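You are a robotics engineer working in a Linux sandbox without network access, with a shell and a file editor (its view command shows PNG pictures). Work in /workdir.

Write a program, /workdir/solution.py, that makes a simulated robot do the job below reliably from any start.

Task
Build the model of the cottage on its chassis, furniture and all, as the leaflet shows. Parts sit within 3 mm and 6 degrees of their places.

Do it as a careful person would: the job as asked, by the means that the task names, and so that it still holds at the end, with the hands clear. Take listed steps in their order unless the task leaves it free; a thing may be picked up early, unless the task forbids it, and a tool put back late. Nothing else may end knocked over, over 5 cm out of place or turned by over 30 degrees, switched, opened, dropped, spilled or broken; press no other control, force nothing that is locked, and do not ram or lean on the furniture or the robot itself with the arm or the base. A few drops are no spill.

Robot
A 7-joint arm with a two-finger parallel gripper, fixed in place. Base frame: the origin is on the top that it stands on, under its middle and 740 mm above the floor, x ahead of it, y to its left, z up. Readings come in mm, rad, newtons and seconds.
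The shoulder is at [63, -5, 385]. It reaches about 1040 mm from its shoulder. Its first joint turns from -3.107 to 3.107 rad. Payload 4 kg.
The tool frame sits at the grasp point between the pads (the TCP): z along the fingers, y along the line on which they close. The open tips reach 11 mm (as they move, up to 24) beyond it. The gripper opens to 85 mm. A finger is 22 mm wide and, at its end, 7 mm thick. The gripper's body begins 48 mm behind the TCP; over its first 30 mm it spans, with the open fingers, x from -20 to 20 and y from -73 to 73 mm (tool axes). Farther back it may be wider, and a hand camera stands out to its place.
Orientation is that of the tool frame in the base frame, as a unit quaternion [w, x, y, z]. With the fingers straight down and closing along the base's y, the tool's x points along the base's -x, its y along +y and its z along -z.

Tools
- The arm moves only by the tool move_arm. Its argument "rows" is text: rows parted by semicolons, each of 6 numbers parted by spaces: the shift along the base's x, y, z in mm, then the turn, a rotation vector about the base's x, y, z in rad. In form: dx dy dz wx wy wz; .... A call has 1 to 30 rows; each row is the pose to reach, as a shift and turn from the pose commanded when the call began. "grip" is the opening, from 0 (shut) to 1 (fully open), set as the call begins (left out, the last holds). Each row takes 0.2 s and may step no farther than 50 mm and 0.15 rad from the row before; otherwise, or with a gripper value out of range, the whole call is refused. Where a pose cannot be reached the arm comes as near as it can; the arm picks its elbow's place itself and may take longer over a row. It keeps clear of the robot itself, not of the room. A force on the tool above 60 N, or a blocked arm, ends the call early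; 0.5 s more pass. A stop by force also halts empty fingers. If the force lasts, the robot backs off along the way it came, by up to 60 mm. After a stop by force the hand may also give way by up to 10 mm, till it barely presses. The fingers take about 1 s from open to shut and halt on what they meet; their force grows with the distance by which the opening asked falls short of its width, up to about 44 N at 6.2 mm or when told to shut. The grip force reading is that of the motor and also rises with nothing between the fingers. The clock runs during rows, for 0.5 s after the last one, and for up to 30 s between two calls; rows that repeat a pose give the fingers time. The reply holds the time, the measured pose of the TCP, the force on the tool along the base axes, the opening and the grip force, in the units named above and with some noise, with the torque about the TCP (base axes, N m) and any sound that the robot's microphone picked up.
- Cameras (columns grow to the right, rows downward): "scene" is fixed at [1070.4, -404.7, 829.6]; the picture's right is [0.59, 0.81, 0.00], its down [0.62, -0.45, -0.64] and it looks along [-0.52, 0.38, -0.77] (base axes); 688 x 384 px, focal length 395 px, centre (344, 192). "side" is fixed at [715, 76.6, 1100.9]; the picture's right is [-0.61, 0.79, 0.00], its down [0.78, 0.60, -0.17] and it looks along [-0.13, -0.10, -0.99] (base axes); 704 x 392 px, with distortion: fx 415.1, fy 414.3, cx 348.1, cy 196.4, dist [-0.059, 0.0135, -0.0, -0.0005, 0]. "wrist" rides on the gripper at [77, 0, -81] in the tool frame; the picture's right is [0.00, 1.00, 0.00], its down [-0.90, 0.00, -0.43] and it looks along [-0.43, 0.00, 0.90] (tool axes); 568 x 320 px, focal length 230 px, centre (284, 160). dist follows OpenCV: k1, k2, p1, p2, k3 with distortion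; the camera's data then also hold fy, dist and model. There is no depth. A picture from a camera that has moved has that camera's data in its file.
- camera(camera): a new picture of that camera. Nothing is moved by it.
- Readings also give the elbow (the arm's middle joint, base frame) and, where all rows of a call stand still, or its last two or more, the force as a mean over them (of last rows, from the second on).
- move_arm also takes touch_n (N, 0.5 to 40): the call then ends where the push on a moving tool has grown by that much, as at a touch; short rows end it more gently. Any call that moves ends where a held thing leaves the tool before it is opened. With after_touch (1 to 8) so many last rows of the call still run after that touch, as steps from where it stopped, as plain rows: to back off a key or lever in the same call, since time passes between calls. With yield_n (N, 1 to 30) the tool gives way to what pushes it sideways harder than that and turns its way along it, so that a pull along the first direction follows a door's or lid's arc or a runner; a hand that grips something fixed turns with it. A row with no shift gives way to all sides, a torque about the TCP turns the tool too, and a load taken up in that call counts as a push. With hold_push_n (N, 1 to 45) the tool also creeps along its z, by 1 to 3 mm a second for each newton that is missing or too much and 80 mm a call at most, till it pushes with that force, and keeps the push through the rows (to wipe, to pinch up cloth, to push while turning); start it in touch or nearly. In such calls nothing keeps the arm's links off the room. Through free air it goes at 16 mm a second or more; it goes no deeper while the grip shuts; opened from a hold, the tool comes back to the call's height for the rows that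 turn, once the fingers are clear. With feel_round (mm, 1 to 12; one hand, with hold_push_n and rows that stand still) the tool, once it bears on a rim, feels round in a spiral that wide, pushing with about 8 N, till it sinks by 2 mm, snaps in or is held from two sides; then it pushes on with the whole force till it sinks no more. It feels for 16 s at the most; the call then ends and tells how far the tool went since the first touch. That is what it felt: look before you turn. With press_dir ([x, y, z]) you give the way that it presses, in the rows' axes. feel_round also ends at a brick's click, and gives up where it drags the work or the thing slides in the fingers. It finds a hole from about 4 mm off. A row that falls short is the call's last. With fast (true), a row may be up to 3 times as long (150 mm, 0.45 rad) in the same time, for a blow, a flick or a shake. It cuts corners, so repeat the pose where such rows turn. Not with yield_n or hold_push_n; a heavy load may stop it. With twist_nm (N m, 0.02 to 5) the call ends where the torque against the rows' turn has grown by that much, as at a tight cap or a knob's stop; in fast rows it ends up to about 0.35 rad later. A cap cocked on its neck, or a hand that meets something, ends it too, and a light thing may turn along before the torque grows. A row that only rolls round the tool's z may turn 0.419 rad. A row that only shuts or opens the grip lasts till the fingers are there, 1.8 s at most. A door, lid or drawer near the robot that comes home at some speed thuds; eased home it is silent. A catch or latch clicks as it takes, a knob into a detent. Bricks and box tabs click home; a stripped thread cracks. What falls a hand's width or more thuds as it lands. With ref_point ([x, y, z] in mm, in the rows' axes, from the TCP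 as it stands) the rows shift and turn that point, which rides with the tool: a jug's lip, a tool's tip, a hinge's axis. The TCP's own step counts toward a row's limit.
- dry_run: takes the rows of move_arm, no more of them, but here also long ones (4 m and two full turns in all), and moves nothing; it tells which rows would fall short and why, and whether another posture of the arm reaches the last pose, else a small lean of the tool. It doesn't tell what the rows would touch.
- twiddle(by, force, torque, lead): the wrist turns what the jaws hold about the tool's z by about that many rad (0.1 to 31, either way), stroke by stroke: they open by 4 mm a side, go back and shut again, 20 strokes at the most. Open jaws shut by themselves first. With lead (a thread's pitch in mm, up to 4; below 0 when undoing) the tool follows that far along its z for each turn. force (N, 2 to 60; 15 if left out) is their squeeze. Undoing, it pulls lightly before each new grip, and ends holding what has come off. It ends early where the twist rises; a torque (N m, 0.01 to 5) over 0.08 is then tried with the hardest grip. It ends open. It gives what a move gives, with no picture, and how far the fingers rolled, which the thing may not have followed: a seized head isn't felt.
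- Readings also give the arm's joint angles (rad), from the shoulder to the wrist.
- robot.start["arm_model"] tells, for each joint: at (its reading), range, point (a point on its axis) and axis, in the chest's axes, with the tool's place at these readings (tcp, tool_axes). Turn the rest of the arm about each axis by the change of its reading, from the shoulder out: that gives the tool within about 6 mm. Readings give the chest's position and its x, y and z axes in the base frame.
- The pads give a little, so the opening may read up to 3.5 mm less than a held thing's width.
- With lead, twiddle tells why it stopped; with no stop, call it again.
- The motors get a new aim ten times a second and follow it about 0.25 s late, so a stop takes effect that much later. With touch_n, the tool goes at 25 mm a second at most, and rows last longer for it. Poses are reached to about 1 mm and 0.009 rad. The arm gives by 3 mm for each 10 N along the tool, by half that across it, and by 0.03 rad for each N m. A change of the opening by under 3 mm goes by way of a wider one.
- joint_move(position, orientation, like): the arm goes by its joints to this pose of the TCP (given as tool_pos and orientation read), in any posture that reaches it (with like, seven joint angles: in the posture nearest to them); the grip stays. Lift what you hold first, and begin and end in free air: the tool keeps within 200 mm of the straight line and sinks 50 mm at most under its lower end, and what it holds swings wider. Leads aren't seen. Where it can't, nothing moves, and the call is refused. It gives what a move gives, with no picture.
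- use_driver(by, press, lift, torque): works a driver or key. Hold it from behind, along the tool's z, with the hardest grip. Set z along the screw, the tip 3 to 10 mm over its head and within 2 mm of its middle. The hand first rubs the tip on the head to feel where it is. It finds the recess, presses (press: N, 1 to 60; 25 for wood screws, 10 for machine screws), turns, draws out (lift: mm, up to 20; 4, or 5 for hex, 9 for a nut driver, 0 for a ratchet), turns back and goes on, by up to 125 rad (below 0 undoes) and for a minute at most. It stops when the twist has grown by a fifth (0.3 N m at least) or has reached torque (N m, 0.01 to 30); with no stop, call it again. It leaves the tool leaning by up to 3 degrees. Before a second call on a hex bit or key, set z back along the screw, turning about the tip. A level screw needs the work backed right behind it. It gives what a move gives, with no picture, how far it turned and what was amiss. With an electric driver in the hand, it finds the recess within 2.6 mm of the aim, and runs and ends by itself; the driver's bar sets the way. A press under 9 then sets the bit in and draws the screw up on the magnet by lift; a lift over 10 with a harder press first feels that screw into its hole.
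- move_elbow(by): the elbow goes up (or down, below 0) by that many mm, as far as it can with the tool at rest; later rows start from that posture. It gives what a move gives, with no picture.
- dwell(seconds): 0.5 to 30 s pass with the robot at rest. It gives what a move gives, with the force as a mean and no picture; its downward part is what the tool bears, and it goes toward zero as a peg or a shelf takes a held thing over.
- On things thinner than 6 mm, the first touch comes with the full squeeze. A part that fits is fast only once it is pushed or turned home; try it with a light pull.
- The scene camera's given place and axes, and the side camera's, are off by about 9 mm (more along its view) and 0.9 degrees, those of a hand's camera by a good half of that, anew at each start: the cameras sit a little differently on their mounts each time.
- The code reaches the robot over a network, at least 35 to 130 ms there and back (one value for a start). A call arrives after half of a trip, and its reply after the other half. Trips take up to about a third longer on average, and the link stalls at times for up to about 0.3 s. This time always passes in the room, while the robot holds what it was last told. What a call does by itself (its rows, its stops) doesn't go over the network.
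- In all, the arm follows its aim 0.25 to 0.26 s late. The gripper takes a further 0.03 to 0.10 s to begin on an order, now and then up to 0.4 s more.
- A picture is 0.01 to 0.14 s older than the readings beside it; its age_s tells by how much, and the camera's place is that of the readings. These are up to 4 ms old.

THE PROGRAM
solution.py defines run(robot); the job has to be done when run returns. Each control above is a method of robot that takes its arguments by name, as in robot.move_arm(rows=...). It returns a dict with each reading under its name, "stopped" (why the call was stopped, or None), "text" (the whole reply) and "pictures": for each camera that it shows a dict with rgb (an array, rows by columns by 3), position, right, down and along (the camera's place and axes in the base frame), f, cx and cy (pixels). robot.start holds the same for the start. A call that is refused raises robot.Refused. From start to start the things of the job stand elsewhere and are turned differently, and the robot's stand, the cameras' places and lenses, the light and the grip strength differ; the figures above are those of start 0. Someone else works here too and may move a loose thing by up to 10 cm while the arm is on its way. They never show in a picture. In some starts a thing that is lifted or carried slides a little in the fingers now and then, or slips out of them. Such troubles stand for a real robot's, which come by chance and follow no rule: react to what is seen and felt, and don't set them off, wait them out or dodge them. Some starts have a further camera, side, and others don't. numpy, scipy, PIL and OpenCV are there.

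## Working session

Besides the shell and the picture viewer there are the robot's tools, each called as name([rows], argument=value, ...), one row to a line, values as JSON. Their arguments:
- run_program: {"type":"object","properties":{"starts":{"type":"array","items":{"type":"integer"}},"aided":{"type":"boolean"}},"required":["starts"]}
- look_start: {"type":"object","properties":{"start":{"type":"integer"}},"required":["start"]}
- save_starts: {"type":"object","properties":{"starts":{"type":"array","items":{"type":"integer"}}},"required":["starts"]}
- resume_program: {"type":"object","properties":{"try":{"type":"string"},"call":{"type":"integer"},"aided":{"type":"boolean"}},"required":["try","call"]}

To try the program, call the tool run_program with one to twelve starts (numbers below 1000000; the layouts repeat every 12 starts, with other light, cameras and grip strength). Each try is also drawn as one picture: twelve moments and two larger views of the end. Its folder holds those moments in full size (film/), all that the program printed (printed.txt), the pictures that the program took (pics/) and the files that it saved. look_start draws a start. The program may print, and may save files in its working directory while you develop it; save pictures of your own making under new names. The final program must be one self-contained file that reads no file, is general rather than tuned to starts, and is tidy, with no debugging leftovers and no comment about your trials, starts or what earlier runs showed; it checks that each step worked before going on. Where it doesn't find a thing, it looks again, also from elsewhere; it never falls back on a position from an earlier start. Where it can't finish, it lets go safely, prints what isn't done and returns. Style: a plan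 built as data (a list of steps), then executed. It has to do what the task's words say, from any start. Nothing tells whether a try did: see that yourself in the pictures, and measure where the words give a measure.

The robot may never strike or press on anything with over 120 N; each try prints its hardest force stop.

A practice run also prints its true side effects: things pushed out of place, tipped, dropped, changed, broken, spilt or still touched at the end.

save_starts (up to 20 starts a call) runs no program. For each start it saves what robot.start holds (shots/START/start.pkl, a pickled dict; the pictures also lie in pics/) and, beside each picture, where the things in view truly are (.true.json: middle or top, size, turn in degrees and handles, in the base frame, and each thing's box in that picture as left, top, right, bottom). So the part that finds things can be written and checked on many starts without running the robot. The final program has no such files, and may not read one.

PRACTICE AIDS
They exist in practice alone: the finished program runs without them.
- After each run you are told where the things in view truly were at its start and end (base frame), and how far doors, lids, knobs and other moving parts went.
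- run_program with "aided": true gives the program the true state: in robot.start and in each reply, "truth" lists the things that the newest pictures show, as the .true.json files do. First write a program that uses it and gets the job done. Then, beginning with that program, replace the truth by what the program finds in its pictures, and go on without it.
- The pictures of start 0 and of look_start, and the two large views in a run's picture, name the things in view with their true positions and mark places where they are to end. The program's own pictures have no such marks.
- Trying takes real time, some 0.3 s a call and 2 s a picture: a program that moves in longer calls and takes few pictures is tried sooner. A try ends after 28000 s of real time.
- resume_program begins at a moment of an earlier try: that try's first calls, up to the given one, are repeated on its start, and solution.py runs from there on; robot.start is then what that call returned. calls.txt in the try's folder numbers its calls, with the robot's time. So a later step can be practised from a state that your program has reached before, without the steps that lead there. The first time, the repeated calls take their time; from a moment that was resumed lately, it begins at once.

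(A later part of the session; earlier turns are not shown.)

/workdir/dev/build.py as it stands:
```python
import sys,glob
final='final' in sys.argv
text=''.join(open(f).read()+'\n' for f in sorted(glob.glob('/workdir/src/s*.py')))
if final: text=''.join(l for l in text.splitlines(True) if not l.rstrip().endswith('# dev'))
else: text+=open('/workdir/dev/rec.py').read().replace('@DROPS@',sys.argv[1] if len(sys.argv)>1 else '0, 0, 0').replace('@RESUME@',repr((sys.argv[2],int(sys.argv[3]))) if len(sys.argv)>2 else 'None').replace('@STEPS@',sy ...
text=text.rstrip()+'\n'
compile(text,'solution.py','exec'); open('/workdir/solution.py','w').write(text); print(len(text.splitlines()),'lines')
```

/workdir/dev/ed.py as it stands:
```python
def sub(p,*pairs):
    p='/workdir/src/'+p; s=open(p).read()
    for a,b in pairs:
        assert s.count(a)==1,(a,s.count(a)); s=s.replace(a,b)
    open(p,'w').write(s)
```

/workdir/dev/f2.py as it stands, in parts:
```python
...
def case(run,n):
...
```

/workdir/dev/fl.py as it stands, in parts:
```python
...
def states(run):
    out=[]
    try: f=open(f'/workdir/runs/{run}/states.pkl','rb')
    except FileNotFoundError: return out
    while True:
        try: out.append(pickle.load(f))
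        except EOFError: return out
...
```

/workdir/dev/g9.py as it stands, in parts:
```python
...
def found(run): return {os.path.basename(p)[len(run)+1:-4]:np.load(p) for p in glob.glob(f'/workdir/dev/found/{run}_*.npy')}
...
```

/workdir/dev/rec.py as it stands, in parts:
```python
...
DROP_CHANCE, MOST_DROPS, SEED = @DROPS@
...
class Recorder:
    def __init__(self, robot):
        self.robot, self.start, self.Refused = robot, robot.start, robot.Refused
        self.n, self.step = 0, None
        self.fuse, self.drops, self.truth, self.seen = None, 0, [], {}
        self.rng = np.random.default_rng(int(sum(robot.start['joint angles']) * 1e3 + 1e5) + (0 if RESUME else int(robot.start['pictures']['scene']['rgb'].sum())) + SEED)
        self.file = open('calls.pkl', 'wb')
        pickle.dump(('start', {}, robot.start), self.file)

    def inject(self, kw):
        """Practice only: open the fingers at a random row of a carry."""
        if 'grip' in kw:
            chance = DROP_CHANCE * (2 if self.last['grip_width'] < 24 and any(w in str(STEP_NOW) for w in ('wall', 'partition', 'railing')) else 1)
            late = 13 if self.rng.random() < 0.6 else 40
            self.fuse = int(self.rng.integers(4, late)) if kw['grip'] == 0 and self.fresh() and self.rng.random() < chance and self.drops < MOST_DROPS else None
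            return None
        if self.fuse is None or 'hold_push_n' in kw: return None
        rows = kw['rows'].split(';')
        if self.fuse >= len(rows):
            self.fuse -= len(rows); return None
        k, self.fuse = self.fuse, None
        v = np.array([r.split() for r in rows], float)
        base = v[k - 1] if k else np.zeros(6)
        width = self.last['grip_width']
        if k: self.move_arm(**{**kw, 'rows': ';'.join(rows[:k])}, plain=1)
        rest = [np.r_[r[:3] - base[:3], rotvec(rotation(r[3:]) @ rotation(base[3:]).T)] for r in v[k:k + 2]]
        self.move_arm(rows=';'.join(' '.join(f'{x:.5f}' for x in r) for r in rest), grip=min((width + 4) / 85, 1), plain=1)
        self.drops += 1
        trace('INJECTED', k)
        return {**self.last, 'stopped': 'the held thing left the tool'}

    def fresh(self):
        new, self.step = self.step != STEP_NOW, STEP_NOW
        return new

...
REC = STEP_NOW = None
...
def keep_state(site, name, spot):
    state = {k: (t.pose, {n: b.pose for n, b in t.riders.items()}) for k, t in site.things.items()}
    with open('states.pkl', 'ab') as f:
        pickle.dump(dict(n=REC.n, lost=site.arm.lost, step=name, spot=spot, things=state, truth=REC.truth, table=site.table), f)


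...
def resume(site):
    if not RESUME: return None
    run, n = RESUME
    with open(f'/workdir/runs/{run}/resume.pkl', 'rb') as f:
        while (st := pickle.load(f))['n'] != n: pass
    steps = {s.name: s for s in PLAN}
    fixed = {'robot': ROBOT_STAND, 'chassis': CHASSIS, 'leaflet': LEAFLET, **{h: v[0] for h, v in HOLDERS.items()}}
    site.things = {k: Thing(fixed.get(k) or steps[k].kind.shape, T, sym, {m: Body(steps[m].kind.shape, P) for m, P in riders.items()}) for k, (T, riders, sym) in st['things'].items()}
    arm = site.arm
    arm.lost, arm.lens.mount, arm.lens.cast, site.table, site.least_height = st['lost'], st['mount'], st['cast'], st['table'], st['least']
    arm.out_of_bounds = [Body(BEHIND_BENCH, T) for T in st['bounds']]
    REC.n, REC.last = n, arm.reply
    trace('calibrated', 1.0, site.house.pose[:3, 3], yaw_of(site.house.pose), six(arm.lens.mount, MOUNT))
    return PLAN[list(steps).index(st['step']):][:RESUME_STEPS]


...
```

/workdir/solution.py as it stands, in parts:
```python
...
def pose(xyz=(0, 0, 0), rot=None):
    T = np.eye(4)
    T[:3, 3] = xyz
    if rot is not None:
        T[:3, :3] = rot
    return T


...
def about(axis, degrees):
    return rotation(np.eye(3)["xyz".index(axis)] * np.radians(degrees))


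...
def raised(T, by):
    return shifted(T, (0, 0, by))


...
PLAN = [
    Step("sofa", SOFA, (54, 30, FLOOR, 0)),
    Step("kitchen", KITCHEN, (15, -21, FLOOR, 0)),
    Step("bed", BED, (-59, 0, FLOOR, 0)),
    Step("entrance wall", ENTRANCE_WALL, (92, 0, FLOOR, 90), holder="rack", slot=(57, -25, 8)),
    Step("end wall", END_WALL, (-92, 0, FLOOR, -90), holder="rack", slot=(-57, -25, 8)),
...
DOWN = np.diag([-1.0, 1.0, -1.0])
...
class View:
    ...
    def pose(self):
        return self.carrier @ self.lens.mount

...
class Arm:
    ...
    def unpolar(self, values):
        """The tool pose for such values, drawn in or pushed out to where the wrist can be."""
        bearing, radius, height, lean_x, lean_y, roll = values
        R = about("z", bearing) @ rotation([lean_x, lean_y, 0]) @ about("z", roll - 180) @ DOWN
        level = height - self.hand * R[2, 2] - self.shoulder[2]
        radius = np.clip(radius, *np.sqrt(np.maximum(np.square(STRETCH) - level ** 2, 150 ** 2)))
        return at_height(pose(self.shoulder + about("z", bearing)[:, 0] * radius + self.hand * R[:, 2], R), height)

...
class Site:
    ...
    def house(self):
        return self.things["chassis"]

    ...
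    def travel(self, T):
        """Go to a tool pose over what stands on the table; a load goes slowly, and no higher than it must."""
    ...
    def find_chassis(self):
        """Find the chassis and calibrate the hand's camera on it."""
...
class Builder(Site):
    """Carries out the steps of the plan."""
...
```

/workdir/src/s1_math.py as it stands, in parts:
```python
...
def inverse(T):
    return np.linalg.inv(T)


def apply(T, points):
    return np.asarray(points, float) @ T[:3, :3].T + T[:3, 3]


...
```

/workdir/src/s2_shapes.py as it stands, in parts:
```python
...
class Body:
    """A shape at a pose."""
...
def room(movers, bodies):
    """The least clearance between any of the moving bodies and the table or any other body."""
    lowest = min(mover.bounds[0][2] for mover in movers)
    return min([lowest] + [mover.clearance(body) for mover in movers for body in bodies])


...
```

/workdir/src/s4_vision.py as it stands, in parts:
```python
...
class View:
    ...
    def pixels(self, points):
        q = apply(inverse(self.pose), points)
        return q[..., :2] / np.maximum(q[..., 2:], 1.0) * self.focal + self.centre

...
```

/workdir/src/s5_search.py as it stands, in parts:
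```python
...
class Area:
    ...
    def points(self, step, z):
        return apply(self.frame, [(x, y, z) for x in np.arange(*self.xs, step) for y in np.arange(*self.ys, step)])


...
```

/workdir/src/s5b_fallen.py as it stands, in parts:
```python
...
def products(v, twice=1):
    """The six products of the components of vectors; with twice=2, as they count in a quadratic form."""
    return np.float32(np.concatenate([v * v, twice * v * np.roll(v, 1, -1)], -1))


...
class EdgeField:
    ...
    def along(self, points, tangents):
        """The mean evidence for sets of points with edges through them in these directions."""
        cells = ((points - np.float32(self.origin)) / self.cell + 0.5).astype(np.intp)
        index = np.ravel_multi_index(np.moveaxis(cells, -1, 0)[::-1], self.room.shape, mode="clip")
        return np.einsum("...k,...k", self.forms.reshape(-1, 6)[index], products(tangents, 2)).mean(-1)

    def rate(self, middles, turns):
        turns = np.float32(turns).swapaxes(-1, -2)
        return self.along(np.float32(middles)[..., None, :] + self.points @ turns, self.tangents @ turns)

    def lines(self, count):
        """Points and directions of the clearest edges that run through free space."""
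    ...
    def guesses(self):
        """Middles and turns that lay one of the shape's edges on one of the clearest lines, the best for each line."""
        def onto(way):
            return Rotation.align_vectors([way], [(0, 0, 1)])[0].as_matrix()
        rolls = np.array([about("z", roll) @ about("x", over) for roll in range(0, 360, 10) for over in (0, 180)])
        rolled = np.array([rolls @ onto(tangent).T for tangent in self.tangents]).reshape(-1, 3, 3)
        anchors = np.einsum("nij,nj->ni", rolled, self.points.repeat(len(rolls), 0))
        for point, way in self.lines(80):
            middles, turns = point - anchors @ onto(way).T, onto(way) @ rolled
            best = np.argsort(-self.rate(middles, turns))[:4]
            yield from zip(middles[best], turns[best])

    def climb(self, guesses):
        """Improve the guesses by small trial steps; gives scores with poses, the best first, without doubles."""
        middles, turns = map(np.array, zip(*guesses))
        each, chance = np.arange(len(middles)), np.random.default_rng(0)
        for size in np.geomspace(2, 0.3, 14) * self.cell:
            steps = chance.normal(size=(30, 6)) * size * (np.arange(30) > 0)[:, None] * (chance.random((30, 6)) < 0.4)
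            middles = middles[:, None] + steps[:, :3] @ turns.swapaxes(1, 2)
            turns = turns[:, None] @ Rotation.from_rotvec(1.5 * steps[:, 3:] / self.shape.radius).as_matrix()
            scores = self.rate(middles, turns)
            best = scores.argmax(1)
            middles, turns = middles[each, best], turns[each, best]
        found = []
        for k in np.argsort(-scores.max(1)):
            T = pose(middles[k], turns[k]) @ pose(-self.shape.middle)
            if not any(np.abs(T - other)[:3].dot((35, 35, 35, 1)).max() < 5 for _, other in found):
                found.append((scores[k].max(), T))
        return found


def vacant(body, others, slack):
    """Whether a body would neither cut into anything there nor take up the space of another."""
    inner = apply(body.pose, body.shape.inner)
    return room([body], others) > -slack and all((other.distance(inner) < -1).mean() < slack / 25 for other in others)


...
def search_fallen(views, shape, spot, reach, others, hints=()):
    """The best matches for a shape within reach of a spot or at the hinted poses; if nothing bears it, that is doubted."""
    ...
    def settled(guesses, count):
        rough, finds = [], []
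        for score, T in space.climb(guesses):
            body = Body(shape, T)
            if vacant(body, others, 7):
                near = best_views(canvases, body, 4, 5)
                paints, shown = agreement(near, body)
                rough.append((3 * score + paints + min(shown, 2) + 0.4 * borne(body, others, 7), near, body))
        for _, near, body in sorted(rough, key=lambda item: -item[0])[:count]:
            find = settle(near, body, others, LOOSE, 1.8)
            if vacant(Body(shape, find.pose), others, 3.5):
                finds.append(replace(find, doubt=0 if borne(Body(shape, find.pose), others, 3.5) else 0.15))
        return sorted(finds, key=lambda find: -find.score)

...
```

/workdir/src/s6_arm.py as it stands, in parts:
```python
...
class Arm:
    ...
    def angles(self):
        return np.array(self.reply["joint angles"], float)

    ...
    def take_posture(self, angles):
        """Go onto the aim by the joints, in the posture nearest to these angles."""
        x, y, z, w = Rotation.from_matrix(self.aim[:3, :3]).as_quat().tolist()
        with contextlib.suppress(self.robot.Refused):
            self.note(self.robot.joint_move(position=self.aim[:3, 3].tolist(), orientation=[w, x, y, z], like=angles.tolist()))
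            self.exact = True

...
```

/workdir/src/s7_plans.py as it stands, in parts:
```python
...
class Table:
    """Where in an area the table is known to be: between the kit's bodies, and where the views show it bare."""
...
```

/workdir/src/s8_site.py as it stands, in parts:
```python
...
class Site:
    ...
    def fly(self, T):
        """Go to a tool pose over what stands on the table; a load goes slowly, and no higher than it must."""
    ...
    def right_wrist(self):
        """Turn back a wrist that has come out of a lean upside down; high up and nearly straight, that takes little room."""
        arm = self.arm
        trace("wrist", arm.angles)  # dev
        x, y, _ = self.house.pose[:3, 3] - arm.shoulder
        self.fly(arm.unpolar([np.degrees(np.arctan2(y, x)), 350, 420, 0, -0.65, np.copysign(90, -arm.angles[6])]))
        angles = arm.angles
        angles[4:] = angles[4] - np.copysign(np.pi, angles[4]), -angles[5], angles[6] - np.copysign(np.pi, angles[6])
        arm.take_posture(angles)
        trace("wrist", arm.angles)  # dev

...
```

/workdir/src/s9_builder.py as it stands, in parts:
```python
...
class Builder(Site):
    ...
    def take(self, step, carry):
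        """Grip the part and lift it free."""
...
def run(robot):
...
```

```bash
cd /workdir && cat src/s9_builder.py; ls runs | tail -30; cat dev/f2.py dev/f3.py dev/mock.py
```

```text
# ---------------------------------------------------------------- building

DOWNWARD = [0, 0, -1]
ATTEMPTS = 22
ROUNDS = 3


def seated(body, goal):
    """Whether a part is at its goal pose: down all round, and neither aside nor askew."""
    rise = (apply(body.pose, body.shape.corners) - apply(goal, body.shape.corners))[:, 2]
    aside = np.linalg.norm((body.middle - apply(goal, body.shape.middle))[:2])
    return rise.mean() < 2 and rise.max() < 3.5 and aside < 2.7 and gap(body.pose, goal)[1] < 5


class Builder(Site):
    """Carries out the steps of the plan."""

    def __init__(self, robot):
        super().__init__(robot)
        self.misses = []

    def owner(self, name):
        """The name of the thing that a part stands in, or its own."""
        return next((key for key, thing in self.things.items() if name in thing.riders), name)

    def part(self, name):
        thing = self.things[self.owner(name)]
        return thing.rider(name) if name in thing.riders else thing.whole()

    def goals(self, step):
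        return [Body(step.kind.shape, T) for T in twins(self.house.pose @ flat(*step.place), step.kind.symmetry)]

    def planner(self, step, part):
        return Planner(self.arm, step.kind, part, self.goals(step), self.bodies(step.name), self.table, self.misses)

    def in_place(self, step):
        """Whether a loose part turns out to sit in its place; then it counts as built in."""
        for goal in self.goals(step):
            if seated(self.part(step.name), goal.pose):
                del self.things[step.name]
                self.house.riders[step.name] = Body(goal.shape, inverse(self.house.pose) @ goal.pose)
                return True
        return False

    def approach(self, step):
        """Hover over the part as it is now seen; gives the carry planned for it, or None if there is no hold to be had."""
        for _ in range(4):
            before = self.part(step.name)
            carry = self.planner(step, before).plan()
            if not carry:
                return None
            trace("plan", lean_of(carry.hold.grasp(before)), lean_of(carry.goal @ carry.hold.tool), carry.hold.width, carry.hold.skew, carry.lift[-1], carry.relay, carry.goal[2, 2])  # dev
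            self.arm.set_fingers(carry.hold.wide)
            self.travel(backed(carry.hold.grasp(before), HOVER))
            if not self.sight(self.owner(step.name), self.look()):
                self.relocate(self.owner(step.name))
                if max(gap(self.part(step.name).pose, before.pose)) < 4:
                    self.travel(backed(carry.hold.grasp(before), HOVER))
            if max(gap(self.part(step.name).pose, before.pose)) < 4:
                return carry
        raise Trouble("it does not stay where it is seen")

    def lose(self, step, last):
        """Strike a part from the things whose place is known."""
        owner, self.arm.lost = self.owner(step.name), last
        if owner == step.name:
            del self.things[owner]
        else:
            del self.things[owner].riders[step.name]
            self.things[owner].symmetry = 1

    def take(self, step, carry):
        """Grip the part and lift it free."""
        arm, hold, owner, part = self.arm, carry.hold, self.owner(step.name), self.part(step.name)
        grasp = hold.grasp(part)
        for T in (backed(grasp, 28), grasp):
            if not arm.go(T, touch_n=8):
                break
            arm.settle()
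        if gap(arm.now, grasp)[0] < 4:
            arm.set_fingers(0)
        trace("grip", six(arm.now, grasp), arm.opening, hold.width)  # dev
        if abs(arm.opening - hold.width) > 3.5:
            arm.set_fingers(hold.wide)
            arm.go(backed(arm.aim, HOVER), step=15)
            self.relocate(owner)
            if max(gap(self.part(step.name).pose, part.pose)) < 2.5:
                self.misses.append(grasp)
                if len(self.misses) % 2 == 0:
                    self.lose(step, part.pose)
            raise Trouble("the fingers did not close on it")
        self.hold, arm.held_width = hold, arm.opening
        arm.held = Body(part.shape, hold.centred(inverse(arm.now) @ hold.aligned(part)))
        self.lose(step, part.pose)
        first, *later = [shifted(arm.aim, by) for by in carry.lift]
        if not arm.follow(line(arm.aim, first, 5) + through(first, *later)):
            raise Trouble("it does not come free")

    def tool_for(self, T, rise=0.0, shift=(0, 0, 0)):
        """The tool pose that puts the held part at a pose, or above and beside it (along the chassis' axes)."""
        return shifted(raised(T, rise), self.house.pose[:3, :3] @ shift) @ inverse(self.arm.held.pose)

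    def height_over(self, T):
        return self.load(self.arm.now).pose[2, 3] - T[2, 3]

    def let_go(self):
        arm = self.arm
        arm.held = None
        arm.follow([arm.aim] * 2, opening=self.hold.loose)
        arm.go(backed(arm.aim, HOVER), step=15)
        arm.settle(8)

    def put_down(self, step, stop):
        """Stand the held part on the table."""
        arm = self.arm
        self.travel(self.tool_for(stop, 45))
        self.look()
        arm.settle()
        arm.follow(line(arm.aim, self.tool_for(stop, 14), 8) + line(self.tool_for(stop, 14), self.tool_for(stop, -4), 2), touch_n=4)
        trace("put", six(self.load(arm.now).pose, stop), bool(arm.reply["stopped"]))  # dev
        if self.height_over(stop) > 20:
            arm.go(raised(arm.aim, 40))
            raise Trouble("something is in the way on the table")
        self.things[step.name] = Thing(step.kind.shape, stop, step.kind.symmetry)
        self.let_go()

    def set_aside(self, step):
        """Stand the held part on the table, so that it can be taken afresh."""
        stop = self.planner(step, self.load(self.arm.now)).stop_for(self.hold)
        if stop is None:
            raise Trouble("there is no room to put it down")
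        self.put_down(step, stop)

    def line_up(self, step, place):
        """Bring the held part to just above its place, by sight of both."""
        arm, house = self.arm, self.house
        low = step.depth + 12
        high = max(house.whole().shape.high[2] + 16 - place[2, 3], low + 5)
        for _ in range(3):
            before = house.pose
            self.travel(self.tool_for(house.pose @ place, high, np.add(step.aside, step.peek)))
            if not self.sight("chassis", self.look()):
                self.relocate("chassis")
                if not self.planner(step, self.load(arm.now)).room_to_leave(Body(step.kind.shape, house.pose @ place), self.hold):
                    raise Trouble("this hold no longer suits its place")
                if max(gap(house.pose, before)) > 3:
                    continue
                self.travel(self.tool_for(house.pose @ place, high, step.aside))
            over, near = [self.tool_for(house.pose @ place, rise, step.aside) for rise in (high, low)]
            arm.go(over)
            if arm.go(near, touch_n=8) and self.sight("chassis", self.look(), 0.2, 60):
                arm.go(self.tool_for(house.pose @ place, low - 2))
                arm.settle()
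                return
            trace("TROUBLE no way down")  # dev
            arm.go(over, step=15)
        raise Trouble("the way down to its place is not clear")

    def seat(self, step, goal):
        """Lower the part into its place, and feel for that where it stops short; False if it stays on the rim."""
        arm = self.arm
        arm.follow(line(arm.aim, self.tool_for(goal, -2), 2), touch_n=4)
        first = self.height_over(goal)
        trace("down", six(self.load(arm.now).pose, goal), bool(arm.reply["stopped"]))  # dev
        arm.follow([arm.aim] * 4, hold_push_n=12, press_dir=DOWNWARD, **({"feel_round": 2.5} if first > 1.8 else {}))
        trace("push", six(self.load(arm.now).pose, goal), arm.reply["text"].split("\n")[-1][-130:] if first > 1.8 else "")  # dev
        last = self.height_over(goal)
        return last < step.depth - 4 or first - last > step.depth - 2

    def inspect(self, step, place):
        """Look at the part that was let go, from above and from the side, and note whether it sits in its place."""
        shape, views = step.kind.shape, [self.look()]
        self.house.riders[step.name] = Body(shape, place)
        self.sight("chassis", views[0])
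        goal, others = self.house.pose @ place, self.bodies(step.name)
        centre = goal @ pose(shape.middle)
        starts = [(0, 0), (5, 0), (step.depth, 0)] + ([(5, 4), (5, -4)] if shape.high[0] > 40 else [])
        starts = [raised(centre @ pose(rot=about("y", tilt)), rise) @ pose(-shape.middle) for rise, tilt in starts]
        for yaws, enough in (((90, 65, 115, 270, 245, 295), 0.45), ((30, 150, 210, 330), 0.3)):
            views += self.look_at(apply(centre, (0, 0, 0.6 * shape.middle[2])), 250, yaw_of(goal) + np.array(yaws), 20)
            fits = [fit(views, Body(shape, T), others, (1, 1, 3, 2, 3, 1.5), centre) for T in starts]
            best = max(fits, key=lambda found: found.share + 0.08 * seated(Body(shape, found.pose), goal))
            trace("sits", np.array([f.share for f in fits]), best.count, six(best.pose, goal), seated(Body(shape, best.pose), goal), len(views), "true", truth_off(Body(shape, goal), goal))  # dev
            if best.share > enough and seated(Body(shape, best.pose), goal):
                return
        self.lose(step, goal)
        if best.share > 0.45:
            self.things[step.name] = Thing(shape, best.pose, step.kind.symmetry)
        raise Trouble("it does not sit in its place")

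    def insert(self, step, place):
        self.line_up(step, place)
        if not self.seat(step, self.house.pose @ place):
            self.arm.go(raised(self.arm.aim, 20), shifted(raised(self.arm.aim, 25), self.house.pose[:3, :3] @ step.aside), step=5)
            raise Trouble("it does not go into its place")
        self.let_go()
        self.inspect(step, place)

    def draw(self, shove):
        """Feel for the top of a part, and draw it along with a light push on it."""
        arm, above = self.arm, raised(shove.start, 6)
        arm.follow(line(arm.aim, above, 4) + line(above, raised(shove.start, -4), 2), touch_n=3)
        trace("pressed", arm.now[:3, 3] - shove.start[:3, 3], bool(arm.reply["stopped"]))  # dev
        for aim in line(shove.start, shifted(shove.start, shove.shift), 25):
            start = arm.aim
            free = arm.follow([start] * 2 + line(start, at_height(aim, start[2, 3]), 5), hold_push_n=6, press_dir=DOWNWARD)
            trace("dragged", arm.now[:3, 3] - shove.start[:3, 3], np.array(arm.reply["ft_force"]), arm.reply["stopped"])  # dev
            if not free or np.hypot(*arm.reply["ft_force"][:2]) > 12 or start[2, 3] - arm.now[2, 3] > 14:
                break

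    def shove(self, step):
        """Slide a part that offers no hold into the open, with the shut fingers."""
        arm, part = self.arm, self.part(step.name)
        shove = self.planner(step, part).shove()
        if shove is None:
            keep_state(self, step.name, None)  # dev
            raise Stuck("there is no way to take hold of it")
        trace("shove", shove.bearing, shove.start[:3, 3], lean_of(shove.start), shove.shift)  # dev
        self.misses.append(flat(*part.middle[:2], 0, np.degrees(np.arctan2(*shove.shift[1::-1]))))
        arm.set_fingers(0)
        self.travel(backed(shove.start, HOVER))
        if arm.go(backed(shove.start, 15), touch_n=4):
            arm.settle()
            if shove.bearing:
                self.draw(shove)
            elif arm.go(shove.start, step=4, touch_n=4):
                arm.go(shifted(shove.start, shove.shift), step=5, touch_n=8)
                trace("pushed", arm.now[:3, 3] - shove.start[:3, 3], arm.reply["stopped"])  # dev
        self.lose(step, shifted(part.pose, (arm.now - shove.start)[:3, 3] * (1, 1, 0)))
        arm.go(backed(arm.aim, 20), step=5)

    def move(self, step):
        """Bring the part one stage on: into its place, to a stop on the table from which that is easier, or into the open."""
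        carry = self.approach(step)
        if not carry:
            return self.shove(step)
        place = inverse(self.house.pose) @ carry.goal
        self.take(step, carry)
        if carry.relay:
            self.put_down(step, carry.goal)
        else:
            self.insert(step, place)

    def recover(self, step):
        """Find a part that has slipped from the fingers; it may have fallen right into its place."""
        arm = self.arm
        trace("FALLEN", arm.now[:3, 3])  # dev
        arm.go(backed(arm.aim, 40), step=15)
        arm.go(arm.lifted(arm.aim, 200), step=20, opening=FULL_OPENING)
        self.find_fallen(step.name, Thing(step.kind.shape, arm.lost, step.kind.symmetry))

    def carry_out(self, step):
        """Bring one part into its place, from whatever state the last attempt has left it in."""
        trace("=====", step.name, self.arm.reply["time_s"], time.process_time())  # dev
        self.misses = []
        for _ in range(ATTEMPTS):
            checkpoint(self, step)  # dev
            try:
                if self.arm.held:
                    self.set_aside(step)
                elif self.owner(step.name) not in self.things:
                    self.recover(step)
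                elif not self.in_place(step):
                    self.move(step)
            except Stuck:
                raise
            except (Trouble, ValueError, self.arm.robot.Refused) as trouble:
                print(f"{step.name}: {trouble}; trying again")
                trace("TROUBLE", trouble)  # dev
                if not isinstance(trouble, Trouble): import traceback; trace("TROUBLE CRASH", traceback.format_exc()[-600:].replace("\n", "|"))  # dev
                if "nowhere" in str(trouble): return give_up(self, step)  # dev
            except Exception: import traceback; trace("TROUBLE CRASH", traceback.format_exc()[-600:].replace("\n", "|")); return give_up(self, step)  # dev
            if self.owner(step.name) == "chassis":
                return
        return give_up(self, step)  # dev
        raise Trouble(f"the {step.name} would not go into its place")

    def build(self, left):
        """Work off a list of steps; a part that is stuck waits for the others of its stage, and is then looked at anew."""
        put_off = collections.Counter()
        while left:
            step = left[0]
            if put_off[step.name]:
                self.lose(step, self.part(step.name).pose)
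            try:
                self.carry_out(step)
            except Stuck as trouble:
                trace("TROUBLE", trouble)  # dev
                put_off[step.name] += 1
                if put_off[step.name] == ROUNDS - 1: give_up(self, left.pop(0)); continue  # dev
                if put_off[step.name] == ROUNDS:
                    raise Trouble(f"{step.name}: {trouble}") from None
                left.insert(sum(other.stage == step.stage for other in left), step)
            left.pop(0)

    def withdraw(self):
        """Lower anything still held until it bears on something, let go of it, and raise the hand clear."""
        arm = self.arm
        with contextlib.suppress(Trouble):
            if arm.held:
                arm.go(raised(arm.aim, -self.load(arm.aim).bounds[0][2] - 3), step=10, touch_n=4)
                self.let_go()
        arm.go(arm.lifted(arm.aim, SAFE_HEIGHT))


def run(robot):
    global REC  # dev
    robot = REC = Recorder(robot)  # dev
    watchdog(95)  # dev
    builder, left = Builder(robot), list(PLAN)
    try:
        left = resume(builder) or left  # dev
        if RESUME: builder.find_chassis = builder.find_leaflet = builder.find_parts = lambda: None  # dev
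        builder.find_chassis()
        builder.find_leaflet()
        builder.find_parts()
        builder.build(left)
    except (Trouble, ValueError, robot.Refused) as trouble:
        print(f"Stopped: {trouble}. Not in place: {', '.join(step.name for step in left)}.")
    builder.withdraw()
    trace("END", len(left), builder.arm.reply["time_s"], time.process_time())  # dev
014_start141
014_start142
014_start143
015_start144
015_start149
016_start144
016_start149
017_start150
017_start151
017_start152
017_start153
017_start154
017_start155
018_start151
018_start152
019_start151
019_start152
020_start156
020_start157
020_start158
020_start159
020_start160
020_start161
020_start162
020_start163
020_start164
020_start165
020_start166
020_start167
021_start0
exec(open("/workdir/dev/fl.py").read().split("if __na"+"me__")[0])
_R={}
def case(run,n):
    R=_R.get(run) or _R.setdefault(run,Run(run)); st=[s for s in states(run) if s['n']==n][0]
    a=max(int(l.split()[0][1:]) for l in R.lines if (' FALLEN ' in l or ' sight ' in l) and int(l.split()[0][1:])<n)
    th=things_of(st); name=st['step']; found=th.pop(name,None)
    others=[b for t in th.values() for b in t.pieces()]
    ns=[k for k in R.cams if a<k<=n]; V=[R.view(k) for k in ns]
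    for v in V: v.cover(th['leaflet'].whole())
    shape=STEP[name].kind.shape; size=np.sort(shape.high-shape.low)
    tr=[t for k in ns for t in (R.L[k][2].get('truth') or []) if np.abs(np.sort(t['size'])-size).max()<7 and (name.split()[0] in t['name'] or 'wall' not in name)]
    return dict(R=R,st=st,th=th,found=found,others=others,V=V,ns=ns,shape=shape,truth=tr[-1] if tr else None,name=name)
def show(c,T=None,views=None,size=330,at=None):
    b=Body(c['shape'],c['found'].pose if T is None else T); r=c['shape'].radius+25
    mid=b.middle if at is None else np.array(at)
    ims=[]
    for k in views or range(min(len(c['V']),9)):
        im=draw(c['V'][k],[b],2,crop=Body(Shape(box(r,r,(-r/2,r/2))),pose(mid)),size=size); cv2.putText(im,str(c['ns'][k]),(3,15),0,.5,(255,255,0),1)
        ims.append(cv2.copyMakeBorder(im,0,max(size-im.shape[0],0),0,max(size-im.shape[1],0),0)[:size,:size])
    return ims
exec(open('/workdir/dev/f2.py').read())
for run in sys.argv[1:]:
    seen=set()
    for st in states(run):
        if st['spot'] is None: continue
        try: c=case(run,st['n'])
        except Exception as e: print(run,st['n'],'skip',e); continue
        shape=c['shape']; step=STEP[c['name']]; t=c['truth']; th=c['th']
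        key=(c['name'],tuple(np.round(np.array(t['centre'])/12)) if t else st['n'])
        if key in seen: continue
        seen.add(key)
        hints=[th['chassis'].pose@flat(*step.place)]+([th[step.holder].pose@flat(*step.slot)] if step.holder else [])
        if 'post' in c['name']: t=None
        def d(f):
            m=apply(f.pose,shape.middle)
            return f'{f.paints*100:.0f}+{f.edges*100:.0f}{"?" if f.doubt else ""}'+(f' d{np.linalg.norm(m-t["centre"]):.0f} t{np.degrees(np.arccos(f.pose[2,2]))-t["tilt"]:.0f}' if t else f' {m.round()}')
        out=[]; t0=time.time(); V=c['V'][:6]
        for reach in (40,140):
            F=search_fallen(V,shape,st['spot'],reach,c['others'],hints)
            out.append(d(F[0]) if F else '-')
            if F and F[0].score-F[0].paints/2>0.7: break
        if F and np.linalg.norm(apply(F[0].pose,shape.middle)-apply(c['found'].pose,shape.middle))<25:
            F=search_fallen(V+c['V'][-3:],shape,apply(F[0].pose,shape.middle),15,c['others'],hints); out.append('close '+(d(F[0]) if F else '-'))
        print(run[-3:],st['n'],c['name'],f'away {np.linalg.norm((st["spot"]-t["centre"])[:2]):.0f}' if t else '',' | '.join(out),f'{time.time()-t0:.0f}s',flush=True)
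exec(open('/workdir/dev/g9.py').read().split("if __name__=='__main__':\n  for")[0])
def six(A,B): return 0
def truth_off(*a): return 0
def keep_state(*a): pass
def trace(*a): print(*a)
class Mock:
    Refused=KeyError
    def __init__(s,start): s.start=start; s.T=tool_pose(start); s.w=85
    def reply(s):
        x,y,z,w=Rotation.from_matrix(s.T[:3,:3]).as_quat()
        return {**s.start,'tool_pos':s.T[:3,3].tolist(),'orientation':[w,x,y,z],'grip_width':s.w,'stopped':None,'text':''}
    def move_arm(s,rows,grip=None,**kw):
        v=np.array([r.split() for r in rows.split(';')],float); assert len(v)<=30
        d=np.diff(np.vstack([np.zeros(6),v]),axis=0); assert np.linalg.norm(d[:,:3],axis=1).max()<=50
        s.T=pose(s.T[:3,3]+v[-1,:3],rotation(v[-1,3:])@s.T[:3,:3]); s.w=s.w if grip is None else grip*85
        print('  move',len(v),s.T[:3,3].round(),kw); return s.reply()
    def joint_move(s,**kw): return s.reply()
R,st,mk,part=setup('017_start153','end wall')
b=Builder(Mock(R.L[0][2])); b.things=things_of(st); b.things['end wall']=Thing(part.shape,part.pose); b.table=mk(part).table; b.least_height=105
b.move(STEP['end wall']); print(b.arm.lost)
```

```bash
cd /workdir && cat > /tmp/e1.py <<'EOF'
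exec(open('/workdir/dev/ed.py').read())
sub('s4_vision.py',("""        q = apply(inverse(self.pose), points)
        return q[..., :2]""","""        camera = self.pose
        q = (points - camera[:3, 3]) @ camera[:3, :3]
        return q[..., :2]"""))
sub('s5b_fallen.py',("""        cells = ((points - np.float32(self.origin)) / self.cell + 0.5).astype(np.intp)
        index = np.ravel_multi_index(np.moveaxis(cells, -1, 0)[::-1], self.room.shape, mode="clip")
        return np.einsum("...k,...k", self.forms.reshape(-1, 6)[index], products(tangents, 2)).mean(-1)
""","""        cells = ((points - np.float32(self.origin)) / np.float32(self.cell) + np.float32(0.5)).astype(np.int32)
        index = np.ravel_multi_index(np.moveaxis(cells, -1, 0)[::-1], self.room.shape, mode="clip")
        return np.einsum("...k,...k", self.forms.reshape(-1, 6).take(index, 0), products(tangents, 2)).mean(-1)
"""),
("""        anchors = np.einsum("nij,nj->ni", rolled, self.points.repeat(len(rolls), 0))
        for point, way in self.lines(80):
            middles, turns = point - anchors @ onto(way).T, onto(way) @ rolled
            best = np.argsort(-self.rate(middles, turns))[:4]
            yield from zip(middles[best], turns[best])
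""","""        anchors = np.einsum("nij,nj->ni", rolled, self.points.repeat(len(rolls), 0))
        for point, way in self.lines(80):
            middles, turns = point - anchors @ onto(way).T, onto(way) @ rolled
            better = np.argsort(-self.rate(middles, turns, 3))[:300]
            best = better[np.argsort(-self.rate(middles[better], turns[better]))[:4]]
            yield from zip(middles[best], turns[best])
"""),
("""    def rate(self, middles, turns):
        turns = np.float32(turns).swapaxes(-1, -2)
        return self.along(np.float32(middles)[..., None, :] + self.points @ turns, self.tangents @ turns)
""","""    def rate(self, middles, turns, every=1):
        turns = np.ascontiguousarray(turns.swapaxes(-1, -2), np.float32)
        return self.along(np.float32(middles)[..., None, :] + self.points[::every] @ turns, self.tangents[::every] @ turns)
"""),
("""        for score, T in space.climb(guesses):
            body = Body(shape, T)
            if vacant(body, others, 7):
""","""        for score, T in space.climb(guesses):
            body = Body(shape, T)
            if len(rough) < 70 and vacant(body, others, 7):
"""))
EOF
python /tmp/e1.py; cat dev/fl.py | head -60; cat > /tmp/p.py <<'EOF'
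exec(open('/workdir/dev/f2.py').read())
import cProfile,pstats
st=[s for s in states('020_start156') if s['spot'] is not None][0]
c=case('020_start156',st['n'])
cProfile.run("F=search_fallen(c['V'][:6],c['shape'],st['spot'],40,c['others'],[])",'/tmp/prof')
print(c['name'],F[0].paints,F[0].edges)
pstats.Stats('/tmp/prof').sort_stats('cumtime').print_stats(22)
EOF
python /tmp/p.py | cut -c1-150 | tail -32
```

```text
exec(open('/workdir/dev/data.py').read())
def states(run):
    out=[]
    try: f=open(f'/workdir/runs/{run}/states.pkl','rb')
    except FileNotFoundError: return out
    while True:
        try: out.append(pickle.load(f))
        except EOFError: return out
STEP={s.name:s for s in PLAN}
def things_of(st):
    out={}
    for k,(T,riders) in st['things'].items():
        shape={'robot':ROBOT_STAND,'chassis':CHASSIS,'leaflet':LEAFLET,**{h:v[0] for h,v in HOLDERS.items()}}.get(k) or STEP[k].kind.shape
        out[k]=Thing(shape,T,1,{n:Body(STEP[n].kind.shape,P) for n,P in riders.items()})
    return out
def cases(pattern):
    for d in sorted(glob.glob(f'/workdir/runs/{pattern}*')):
        run=d.split('/')[-1]; S=states(run)
        if not S: continue
        R=Run(run); falls=[int(l.split()[0][1:]) for l in R.lines if ' FALLEN ' in l]; sur=[int(l.split()[0][1:]) for l in R.lines if ' surveyed ' in l]
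        for st in S:
            a=max(n for n in falls if n<st['n']); b=max(n for n in sur if n<=st['n'])
            yield R,st,[n for n in R.cams if a<n<=b],[n for n in R.cams if b<n<=st['n']]
if __name__=='__main__':
    ims=[]
    for R,st,ring,close in cases(sys.argv[1]):
        t=st['truth']; print(len(ims),R.name,st['step'],st['spot'].round(),t and (t['centre'],t['tilt'],t['foot_top_z']),len(ring),len(close))
        v=R.view((close or ring)[0]); im=rgb(v)[:,84:484].copy(); cv2.putText(im,f'{len(ims)} {st["step"]}',(3,15),0,.6,(255,255,0),2); ims.append(im)
    save('/tmp/a.png',mosaic(ims,5))
Tue Dec 22 06:41:38 2026    /tmp/prof

         1874856 function calls (1874854 primitive calls) in 19.368 seconds

   Ordered by: cumulative time
   List reduced from 283 to 22 due to restriction <22>

   ncalls  tottime  percall  cumtime  percall filename:lineno(function)
        1    0.000    0.000   19.369   19.369 {built-in method builtins.exec}
        1    0.002    0.002   19.368   19.368 <string>:1(<module>)
        1    0.002    0.002   19.366   19.366 /workdir/src/s5b_fallen.py:143(search_fallen)
        2    0.012    0.006   14.486    7.243 /workdir/src/s5b_fallen.py:150(settled)
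       34    0.003    0.000    7.510    0.221 /workdir/src/s5_search.py:178(settle)
       34    0.130    0.004    7.153    0.210 /workdir/src/s4_vision.py:162(fit)
        2    0.053    0.026    5.389    2.695 /workdir/src/s5b_fallen.py:108(climb)
      408    0.955    0.002    5.231    0.013 /workdir/src/s4_vision.py:105(find_edges)
      188    0.685    0.004    3.936    0.021 /workdir/src/s5b_fallen.py:73(rate)
      562    1.098    0.002    3.571    0.006 /workdir/src/s5b_fallen.py:67(along)
      321    0.090    0.000    2.611    0.008 /workdir/src/s5b_fallen.py:95(guesses)
        1    0.136    0.136    2.372    2.372 /workdir/src/s5b_fallen.py:47(__init__)
    19584    1.149    0.000    2.313    0.000 /workdir/src/s2_shapes.py:143(hides)
     4704    1.407    0.000    2.038    0.000 /workdir/src/s2_shapes.py:79(cast)
     1768    0.173    0.000    1.620    0.001 /workdir/src/s4_vision.py:136(misfit)
      174    0.010    0.000    1.594    0.009 /workdir/src/s5_search.py:91(agreement)
      696    0.278    0.000    1.575    0.002 /workdir/src/s5_search.py:71(judge)
      574    1.029    0.002    1.513    0.003 /workdir/src/s5b_fallen.py:8(products)
     4238    0.539    0.000    1.447    0.000 /workdir/src/s2_shapes.py:132(distance)
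   133380    1.327    0.000    1.327    0.000 {method 'reduce' of 'numpy.ufunc' objects}
        6    0.109    0.018    1.155    0.193 /workdir/src/s5b_fallen.py:16(__init__)
      408    0.112    0.000    1.099    0.003 /workdir/src/s2_shapes.py:99(clear_edges)
```

```bash
cd /workdir && cat > /tmp/e1.py <<'EOF'
exec(open('/workdir/dev/ed.py').read())
sub('s5b_fallen.py',("""        found = []
        for k in np.argsort(-scores.max(1)):
            T = pose(middles[k], turns[k]) @ pose(-self.shape.middle)
            if not any(np.abs(T - other)[:3].dot((35, 35, 35, 1)).max() < 5 for _, other in found):
                found.append((scores[k].max(), T))
        return found
""","""        new = np.ones(len(middles), bool)
        for k in np.argsort(-scores.max(1)):
            if new[k]:
                yield scores[k].max(), pose(middles[k], turns[k]) @ pose(-self.shape.middle)
                new &= (np.abs(middles - middles[k]) + 35 * np.abs(turns - turns[k]).sum(2)).max(1) > 5
"""))
s=open('/workdir/dev/rec.py').read()
s=s.replace("""            chance = DROP_CHANCE * (2 if self.last['grip_width'] < 24 and any(w in str(STEP_NOW) for w in ('wall', 'partition', 'railing')) else 1)
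""","")
s=s.replace("kw['grip'] == 0 and self.fresh() and self.rng.random() < chance and self.drops < MOST_DROPS else None","kw['grip'] == 0 and self.fresh() and STEP_NOW in self.chosen else None")
s=s.replace("""        self.file = open('calls.pkl', 'wb')
""","""        odds = np.array([DROP_CHANCE if s.holder == 'rack' else 0.5 if s.holder else 1.0 for s in PLAN]) + 1e-9
        self.chosen = list(self.rng.choice([s.name for s in PLAN], MOST_DROPS, replace=False, p=odds / odds.sum()))
        self.file = open('calls.pkl', 'wb')
""")
open('/workdir/dev/rec.py','w').write(s)
EOF
python /tmp/e1.py; python /tmp/p.py | cut -c1-150 | head -4; python dev/build.py "1,0,0" && cat >> solution.py <<'EOF'


def run(robot):
    global REC
    robot = REC = Recorder(robot)
    b = Builder(robot)
    b.find_chassis()
    arm = b.arm
    x, y, _ = b.house.pose[:3, 3] - arm.shoulder
    for roll in (90, -60):
        b.fly(arm.unpolar([np.degrees(np.arctan2(y, x)), 350, 420, 0, -0.65, roll]))
        a = arm.angles; print('before', a.round(2))
        a[4:] = a[4] + np.pi * np.sign(roll), -a[5], a[6] - np.copysign(np.pi, a[6])
        arm.take_posture(a); print('flipped', arm.angles.round(2))
        b.fly(raised(b.house.pose @ pose((0, 0, 300), about('z', 90) @ DOWN), 0)); print('over', arm.angles.round(2))
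        b.travel(raised(b.house.pose @ pose((30, 0, 300), about('z', 90) @ DOWN), 0)); print('after', arm.angles.round(2))
    b.table = None
    keep_state(b, 'x', None)
    print(pickle.loads(pickle.dumps(Table.__new__(Table))))
EOF
```

```text
sofa 0.5795531453497197 0.8908049394794383
Tue Dec 22 06:42:17 2026    /tmp/prof

         1642266 function calls (1642264 primitive calls) in 18.263 seconds
2339 lines
```

run_program(starts=[0], aided=true)

```text
start 0: the program crashed; ended at 117 s after 28 calls; force stops 0; side effects: none; picture: runs/022_start0/film.png
truly, at the start (base frame, mm): model chassis middle [465.0, -106.0, 23.0], turned 136.0 degrees; long wall middle [650.0, -383.0, 48.0], turned 144.0 degrees; notched wall middle [682.0, -338.0, 48.0], turned 144.0 degrees; end wall middle [760.0, -328.0, 48.0], turned 144.0 degrees; entrance wall middle [668.0, -260.0, 48.0], turned 144.0 degrees; partition wall middle [793.0, -283.0, 44.0], turned 144.0 degrees; porch railing middle [701.0, -216.0, 28.0], turned 144.0 degrees; outset window middle [430.0, 138.0, 19.0], turned -44.0 degrees; model bed middle [703.0, -65.0, 18.0], turned 121.0 degrees; model kitchen middle [647.0, 17.0, 18.0], turned 160.0 degrees; model sofa middle [519.0, 58.0, 17.0], turned -173.0 degrees; porch post middle [354.0, 161.0, 47.0], turned 125.0 degrees; porch post middle [318.0, 136.0, 47.0], turned 125.0 degrees; porch post middle [328.0, 197.0, 47.0], turned 125.0 degrees; porch post middle [292.0, 172.0, 47.0], turned 125.0 degrees; main roof middle [221.0, 60.0, 27.0], turned 143.0 degrees
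truly, at the end (base frame, mm): model chassis middle [465.0, -106.0, 23.0], turned 136.0 degrees; long wall middle [650.0, -383.0, 48.0], turned 144.0 degrees; notched wall middle [682.0, -338.0, 48.0], turned 144.0 degrees; end wall middle [760.0, -328.0, 48.0], turned 144.0 degrees; entrance wall middle [668.0, -260.0, 48.0], turned 144.0 degrees; partition wall middle [793.0, -283.0, 44.0], turned 144.0 degrees; porch railing middle [701.0, -216.0, 28.0], turned 144.0 degrees; outset window middle [430.0, 138.0, 19.0], turned -44.0 degrees; model bed middle [703.0, -65.0, 18.0], turned 121.0 degrees; model kitchen middle [647.0, 17.0, 18.0], turned 160.0 degrees; model sofa middle [519.0, 58.0, 17.0], turned -173.0 degrees; porch post middle [354.0, 161.0, 47.0], turned 125.0 degrees; porch post middle [318.0, 136.0, 47.0], turned 125.0 degrees; porch post middle [328.0, 197.0, 47.0], turned 125.0 degrees; porch post middle [292.0, 172.0, 47.0], turned 125.0 degrees; main roof middle [221.0, 60.0, 27.0], turned 143.0 degrees
before [-0.05  0.16  0.28  1.86 -0.12  0.49  1.68]
flipped [ 0.04  0.16  0.39  1.87  2.96 -0.48 -1.4 ]
over [ 0.03  0.41  0.45  1.74  2.95 -1.04 -1.86]
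after [ 0.09  0.35  0.46  1.83 -0.18  1.    1.25]
before [ 0.51  0.2   0.96  1.88 -0.45  0.53 -0.63]
flipped [ 1.77 -0.42  1.73  1.88 -2.24 -0.68  1.34]
over [ 2.15 -1.39  1.06  1.76 -1.87 -2.02  3.06]
after [ 2.06 -1.18  1.25  1.84  1.11  1.75 -0.06]
Traceback (most recent call last):
  File "solution.py", line 2358, in run
    print(pickle.loads(pickle.dumps(Table.__new__(Table))))
                       ~~~~~~~~~~~~^^^^^^^^^^^^^^^^^^^^^^
_pickle.PicklingError: Can't pickle <class '<run_path>.Table'>: import of module '<run_path>' failed
```

```bash
cd /workdir && tail -8 runs/022_start0/trace.txt; tail -14 runs/022_start0/calls.txt | cut -c1-160; cat dev/e1.py; grep -n "table" dev/g10.py | head
```

```text
#5 confirm [0.88]
#14 cal [0.88 0.94 0.93 0.93 0.93]
#14 calibrated 0.92 [469.80 -122.24 0.00] 135.91 [-5.03 -0.67 12.68 -0.10 -0.12 -0.25]
#18 wrist [0.03 0.41 0.45 1.74 2.95 -1.04 -1.86]
#20 wrist [0.00 0.15 0.34 1.86 -0.15 0.49 1.71]
#24 elbow -261.17
#25 wrist [2.15 -1.39 1.06 1.76 -1.87 -2.02 3.06]
#27 wrist [1.82 -0.82 1.33 1.88 1.35 1.16 -2.63]
15 45.5 s move_arm
16 46.4 s move_arm
17 57.6 s joint_move
18 60.2 s move_arm
19 62.8 s move_arm
20 74.0 s joint_move
21 76.6 s move_arm
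22 81.4 s move_arm
23 87.9 s joint_move
24 92.9 s move_arm
25 93.8 s move_elbow
26 99.2 s move_arm
27 111.9 s joint_move
28 117.3 s move_arm
exec(open('/workdir/dev/data.py').read())
import sys
run=sys.argv[1]; a,b=map(int,sys.argv[2:4]); R=Run(run)
class Rb: start=R.L[0][2]
arm=Arm(Rb)
for n in range(a,b):
    k,kw,r=R.L[n]
    if 'elbow' not in r or k=='camera': continue
    T=tool_pose(r); p=arm.polar(T); e=np.array(r['elbow'])
    print(n,k[:5],len(kw.get('rows','').split(';')),p.round(1),np.round(r['joint angles'],1),'off',round((e-arm.shoulder)@about('z',p[0])[:,1]),'H',apply(inverse(R.H),e).round(0),(r['stopped'] or '')[:30])
9:def table_of(R):
36:    print(run,n,c['name'],apply(inverse(F),part.middle).round(),play(maker(R,c['th'],c['name'],table_of(R)),part,F),flush=True)
```

```bash
cd /workdir && cat > /tmp/e1.py <<'EOF'
exec(open('/workdir/dev/ed.py').read())
sub('s8_site.py',("""        self.fly(arm.unpolar([np.degrees(np.arctan2(y, x)), 350, 420, 0, -0.65, np.copysign(90, -arm.angles[6])]))
        angles = arm.angles
        angles[4:] = angles[4] - np.copysign(np.pi, angles[4]), -angles[5], angles[6] - np.copysign(np.pi, angles[6])
        arm.take_posture(angles)
""","""        bearing, roll = np.arctan2(y, x), np.copysign(np.pi / 2, -arm.angles[6])
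        self.fly(arm.unpolar([np.degrees(bearing), 350, 420, 0, -0.65, np.degrees(roll)]))
        arm.take_posture(np.array([bearing, 0.15, 0, 1.86, 0, 0.5, roll]))
"""))
s=open('/workdir/dev/rec.py').read()
s=s.replace("table=site.table","table=site.table and vars(site.table)")
s=s.replace("""    arm.lost, arm.lens.mount, arm.lens.cast, site.table, site.least_height = st['lost'], st['mount'], st['cast'], st['table'], st['least']
""","""    site.table = Table.__new__(Table); vars(site.table).update(st['table'])
    arm.lost, arm.lens.mount, arm.lens.cast, site.least_height = st['lost'], st['mount'], st['cast'], st['least']
""")
open('/workdir/dev/rec.py','w').write(s)
EOF
python /tmp/e1.py; cat dev/g10.py dev/dr.py; python dev/build.py "1.6,3,1"; python dev/mock.py | tail -3; df -h /workdir | tail -1
```

```text
exec(open('/workdir/dev/f2.py').read())
class Rb:
    def __init__(s,start): s.start=start
def ckpts(run):
    out=[]; f=open(f'/workdir/runs/{run}/resume.pkl','rb')
    while True:
        try: out.append(pickle.load(f))
        except EOFError: return out
def table_of(R):
    ck=ckpts(R.name)[0]; th=things_of({'things':{k:v[:2] for k,v in ck['things'].items()}})
    V=[R.view(n) for n in R.cams if R.nleaf<n<=ck['n']]
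    for v in V: v.cover(th['leaflet'].whole())
    kit=[b for k,t in th.items() if k not in('robot','leaflet') for b in t.pieces()]
    return Table(Area(R.H,(-650,700),(-450,220)),V,kit,th['robot'].pieces()+th['leaflet'].pieces())
def maker(R,th,name,tab):
    step=STEP[name]; others=[b for t in th.values() for b in t.pieces()]
    arm=Arm(Rb(R.L[0][2])); arm.out_of_bounds=[Body(BEHIND_BENCH,R.H)]
    goals=[Body(step.kind.shape,G) for G in twins(th['chassis'].pose@flat(*step.place),step.kind.symmetry)]
    return lambda part,misses=():Planner(arm,step.kind,part,goals,others,tab,misses)
def play(mk,part,F):
    t0=time.time(); Fi=inverse(F); out=[]
    for _ in range(6):
        P=mk(part); c=P.plan()
        if c:
            out.append(f'w{c.hold.width:.0f} {lean_of(c.hold.grasp(part)):.0f}>{lean_of(c.goal@c.hold.tool):.0f} '+(f'stop z{c.goal[2,2]:.0f}' if c.relay else 'GOAL')+f' {time.time()-t0:.0f}s')
            if not c.relay: break
            part=Body(part.shape,c.goal); continue
        out.append(f'none {time.time()-t0:.0f}s'); d=P.shove()
        if d is None: out.append('NO SHOVE'); break
        out.append(f'{"draw" if d.bearing else "push"} {(Fi[:3,:3]@d.shift).round()} lean {lean_of(d.start):.0f} at {apply(Fi,d.start[:3,3]+d.start[:3,2]*tip_reach(0)).round()} {time.time()-t0:.0f}s')
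        part=Body(part.shape,shifted(part.pose,d.shift))
    return ' | '.join(out)
if __name__=='__main__':
  for run,n in eval(sys.argv[1]):
    c=case(run,n); R=c['R']; part=Body(c['shape'],c['found'].pose); F=c['th']['rack'].pose
    print(run,n,c['name'],apply(inverse(F),part.middle).round(),play(maker(R,c['th'],c['name'],table_of(R)),part,F),flush=True)
import sys,re,glob
# only the steps with trouble, tersely
for d in sorted(glob.glob(f'/workdir/runs/{sys.argv[1]}*')):
    print('--',d.split('/')[-1]); blocks=[]
    for l in open(d+'/trace.txt'):
        w=l.split()
        if len(w)<2: continue
        if w[1]=='=====' or not blocks: blocks.append([])
        blocks[-1].append(l.rstrip())
    for b in blocks:
        b=[l for i,l in enumerate(b) if sum(k.split()[1:4]==l.split()[1:4] for k in b[:i])<2 or l.split()[1] not in ('SHORT','TROUBLE')]
        if not any('TROUBLE' in l or 'SHORT' in l for l in b): continue
        on=False
        for l in b:
            w=l.split(); on=on or w[1] in('TROUBLE','INJECTED','SHORT')
            if w[1]=='=====' or on and w[1] in sys.argv[2].split(',')+['TROUBLE','INJECTED','FOUND','GIVEN','SHORT']:
                print(re.sub(r'(-?\d+\.\d\d)',lambda m:(f'{float(m.group(1)):.0f}' if abs(float(m.group(1)))>9.5 else f'{float(m.group(1)):.1f}' if abs(float(m.group(1)))>1 else m.group(1).replace('0.','.')),l)[:150])
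2339 lines
/dev/vda        252G  6.9G   75G   9% /
Traceback (most recent call last):
  File "/workdir/dev/mock.py", line 20, in <module>
    b.move(STEP['end wall']); print(b.arm.lost)
    ~~~~~~^^^^^^^^^^^^^^^^^^
  File "/workdir/src/s9_builder.py", line 237, in move
    return self.shove(step)
           ~~~~~~~~~~^^^^^^
  File "/workdir/src/s9_builder.py", line 215, in shove
    shove = self.planner(step, part).shove()
  File "/workdir/src/s7_plans.py", line 390, in shove
    slides = sorted([slide for way in ways for slide in self.slides(way)[:3]], key=lambda slide: -slide[0])
                                                        ~~~~~~~~~~~^^^^^
  File "/workdir/src/s7_plans.py", line 337, in slides
    least = [min(self.table.within(part.middle), 25), min(self.table.within(part.cloud).min(), 0) - 20]
                 ^^^^^^^^^^^^^^^^^
AttributeError: 'numpy.ndarray' object has no attribute 'within'
```

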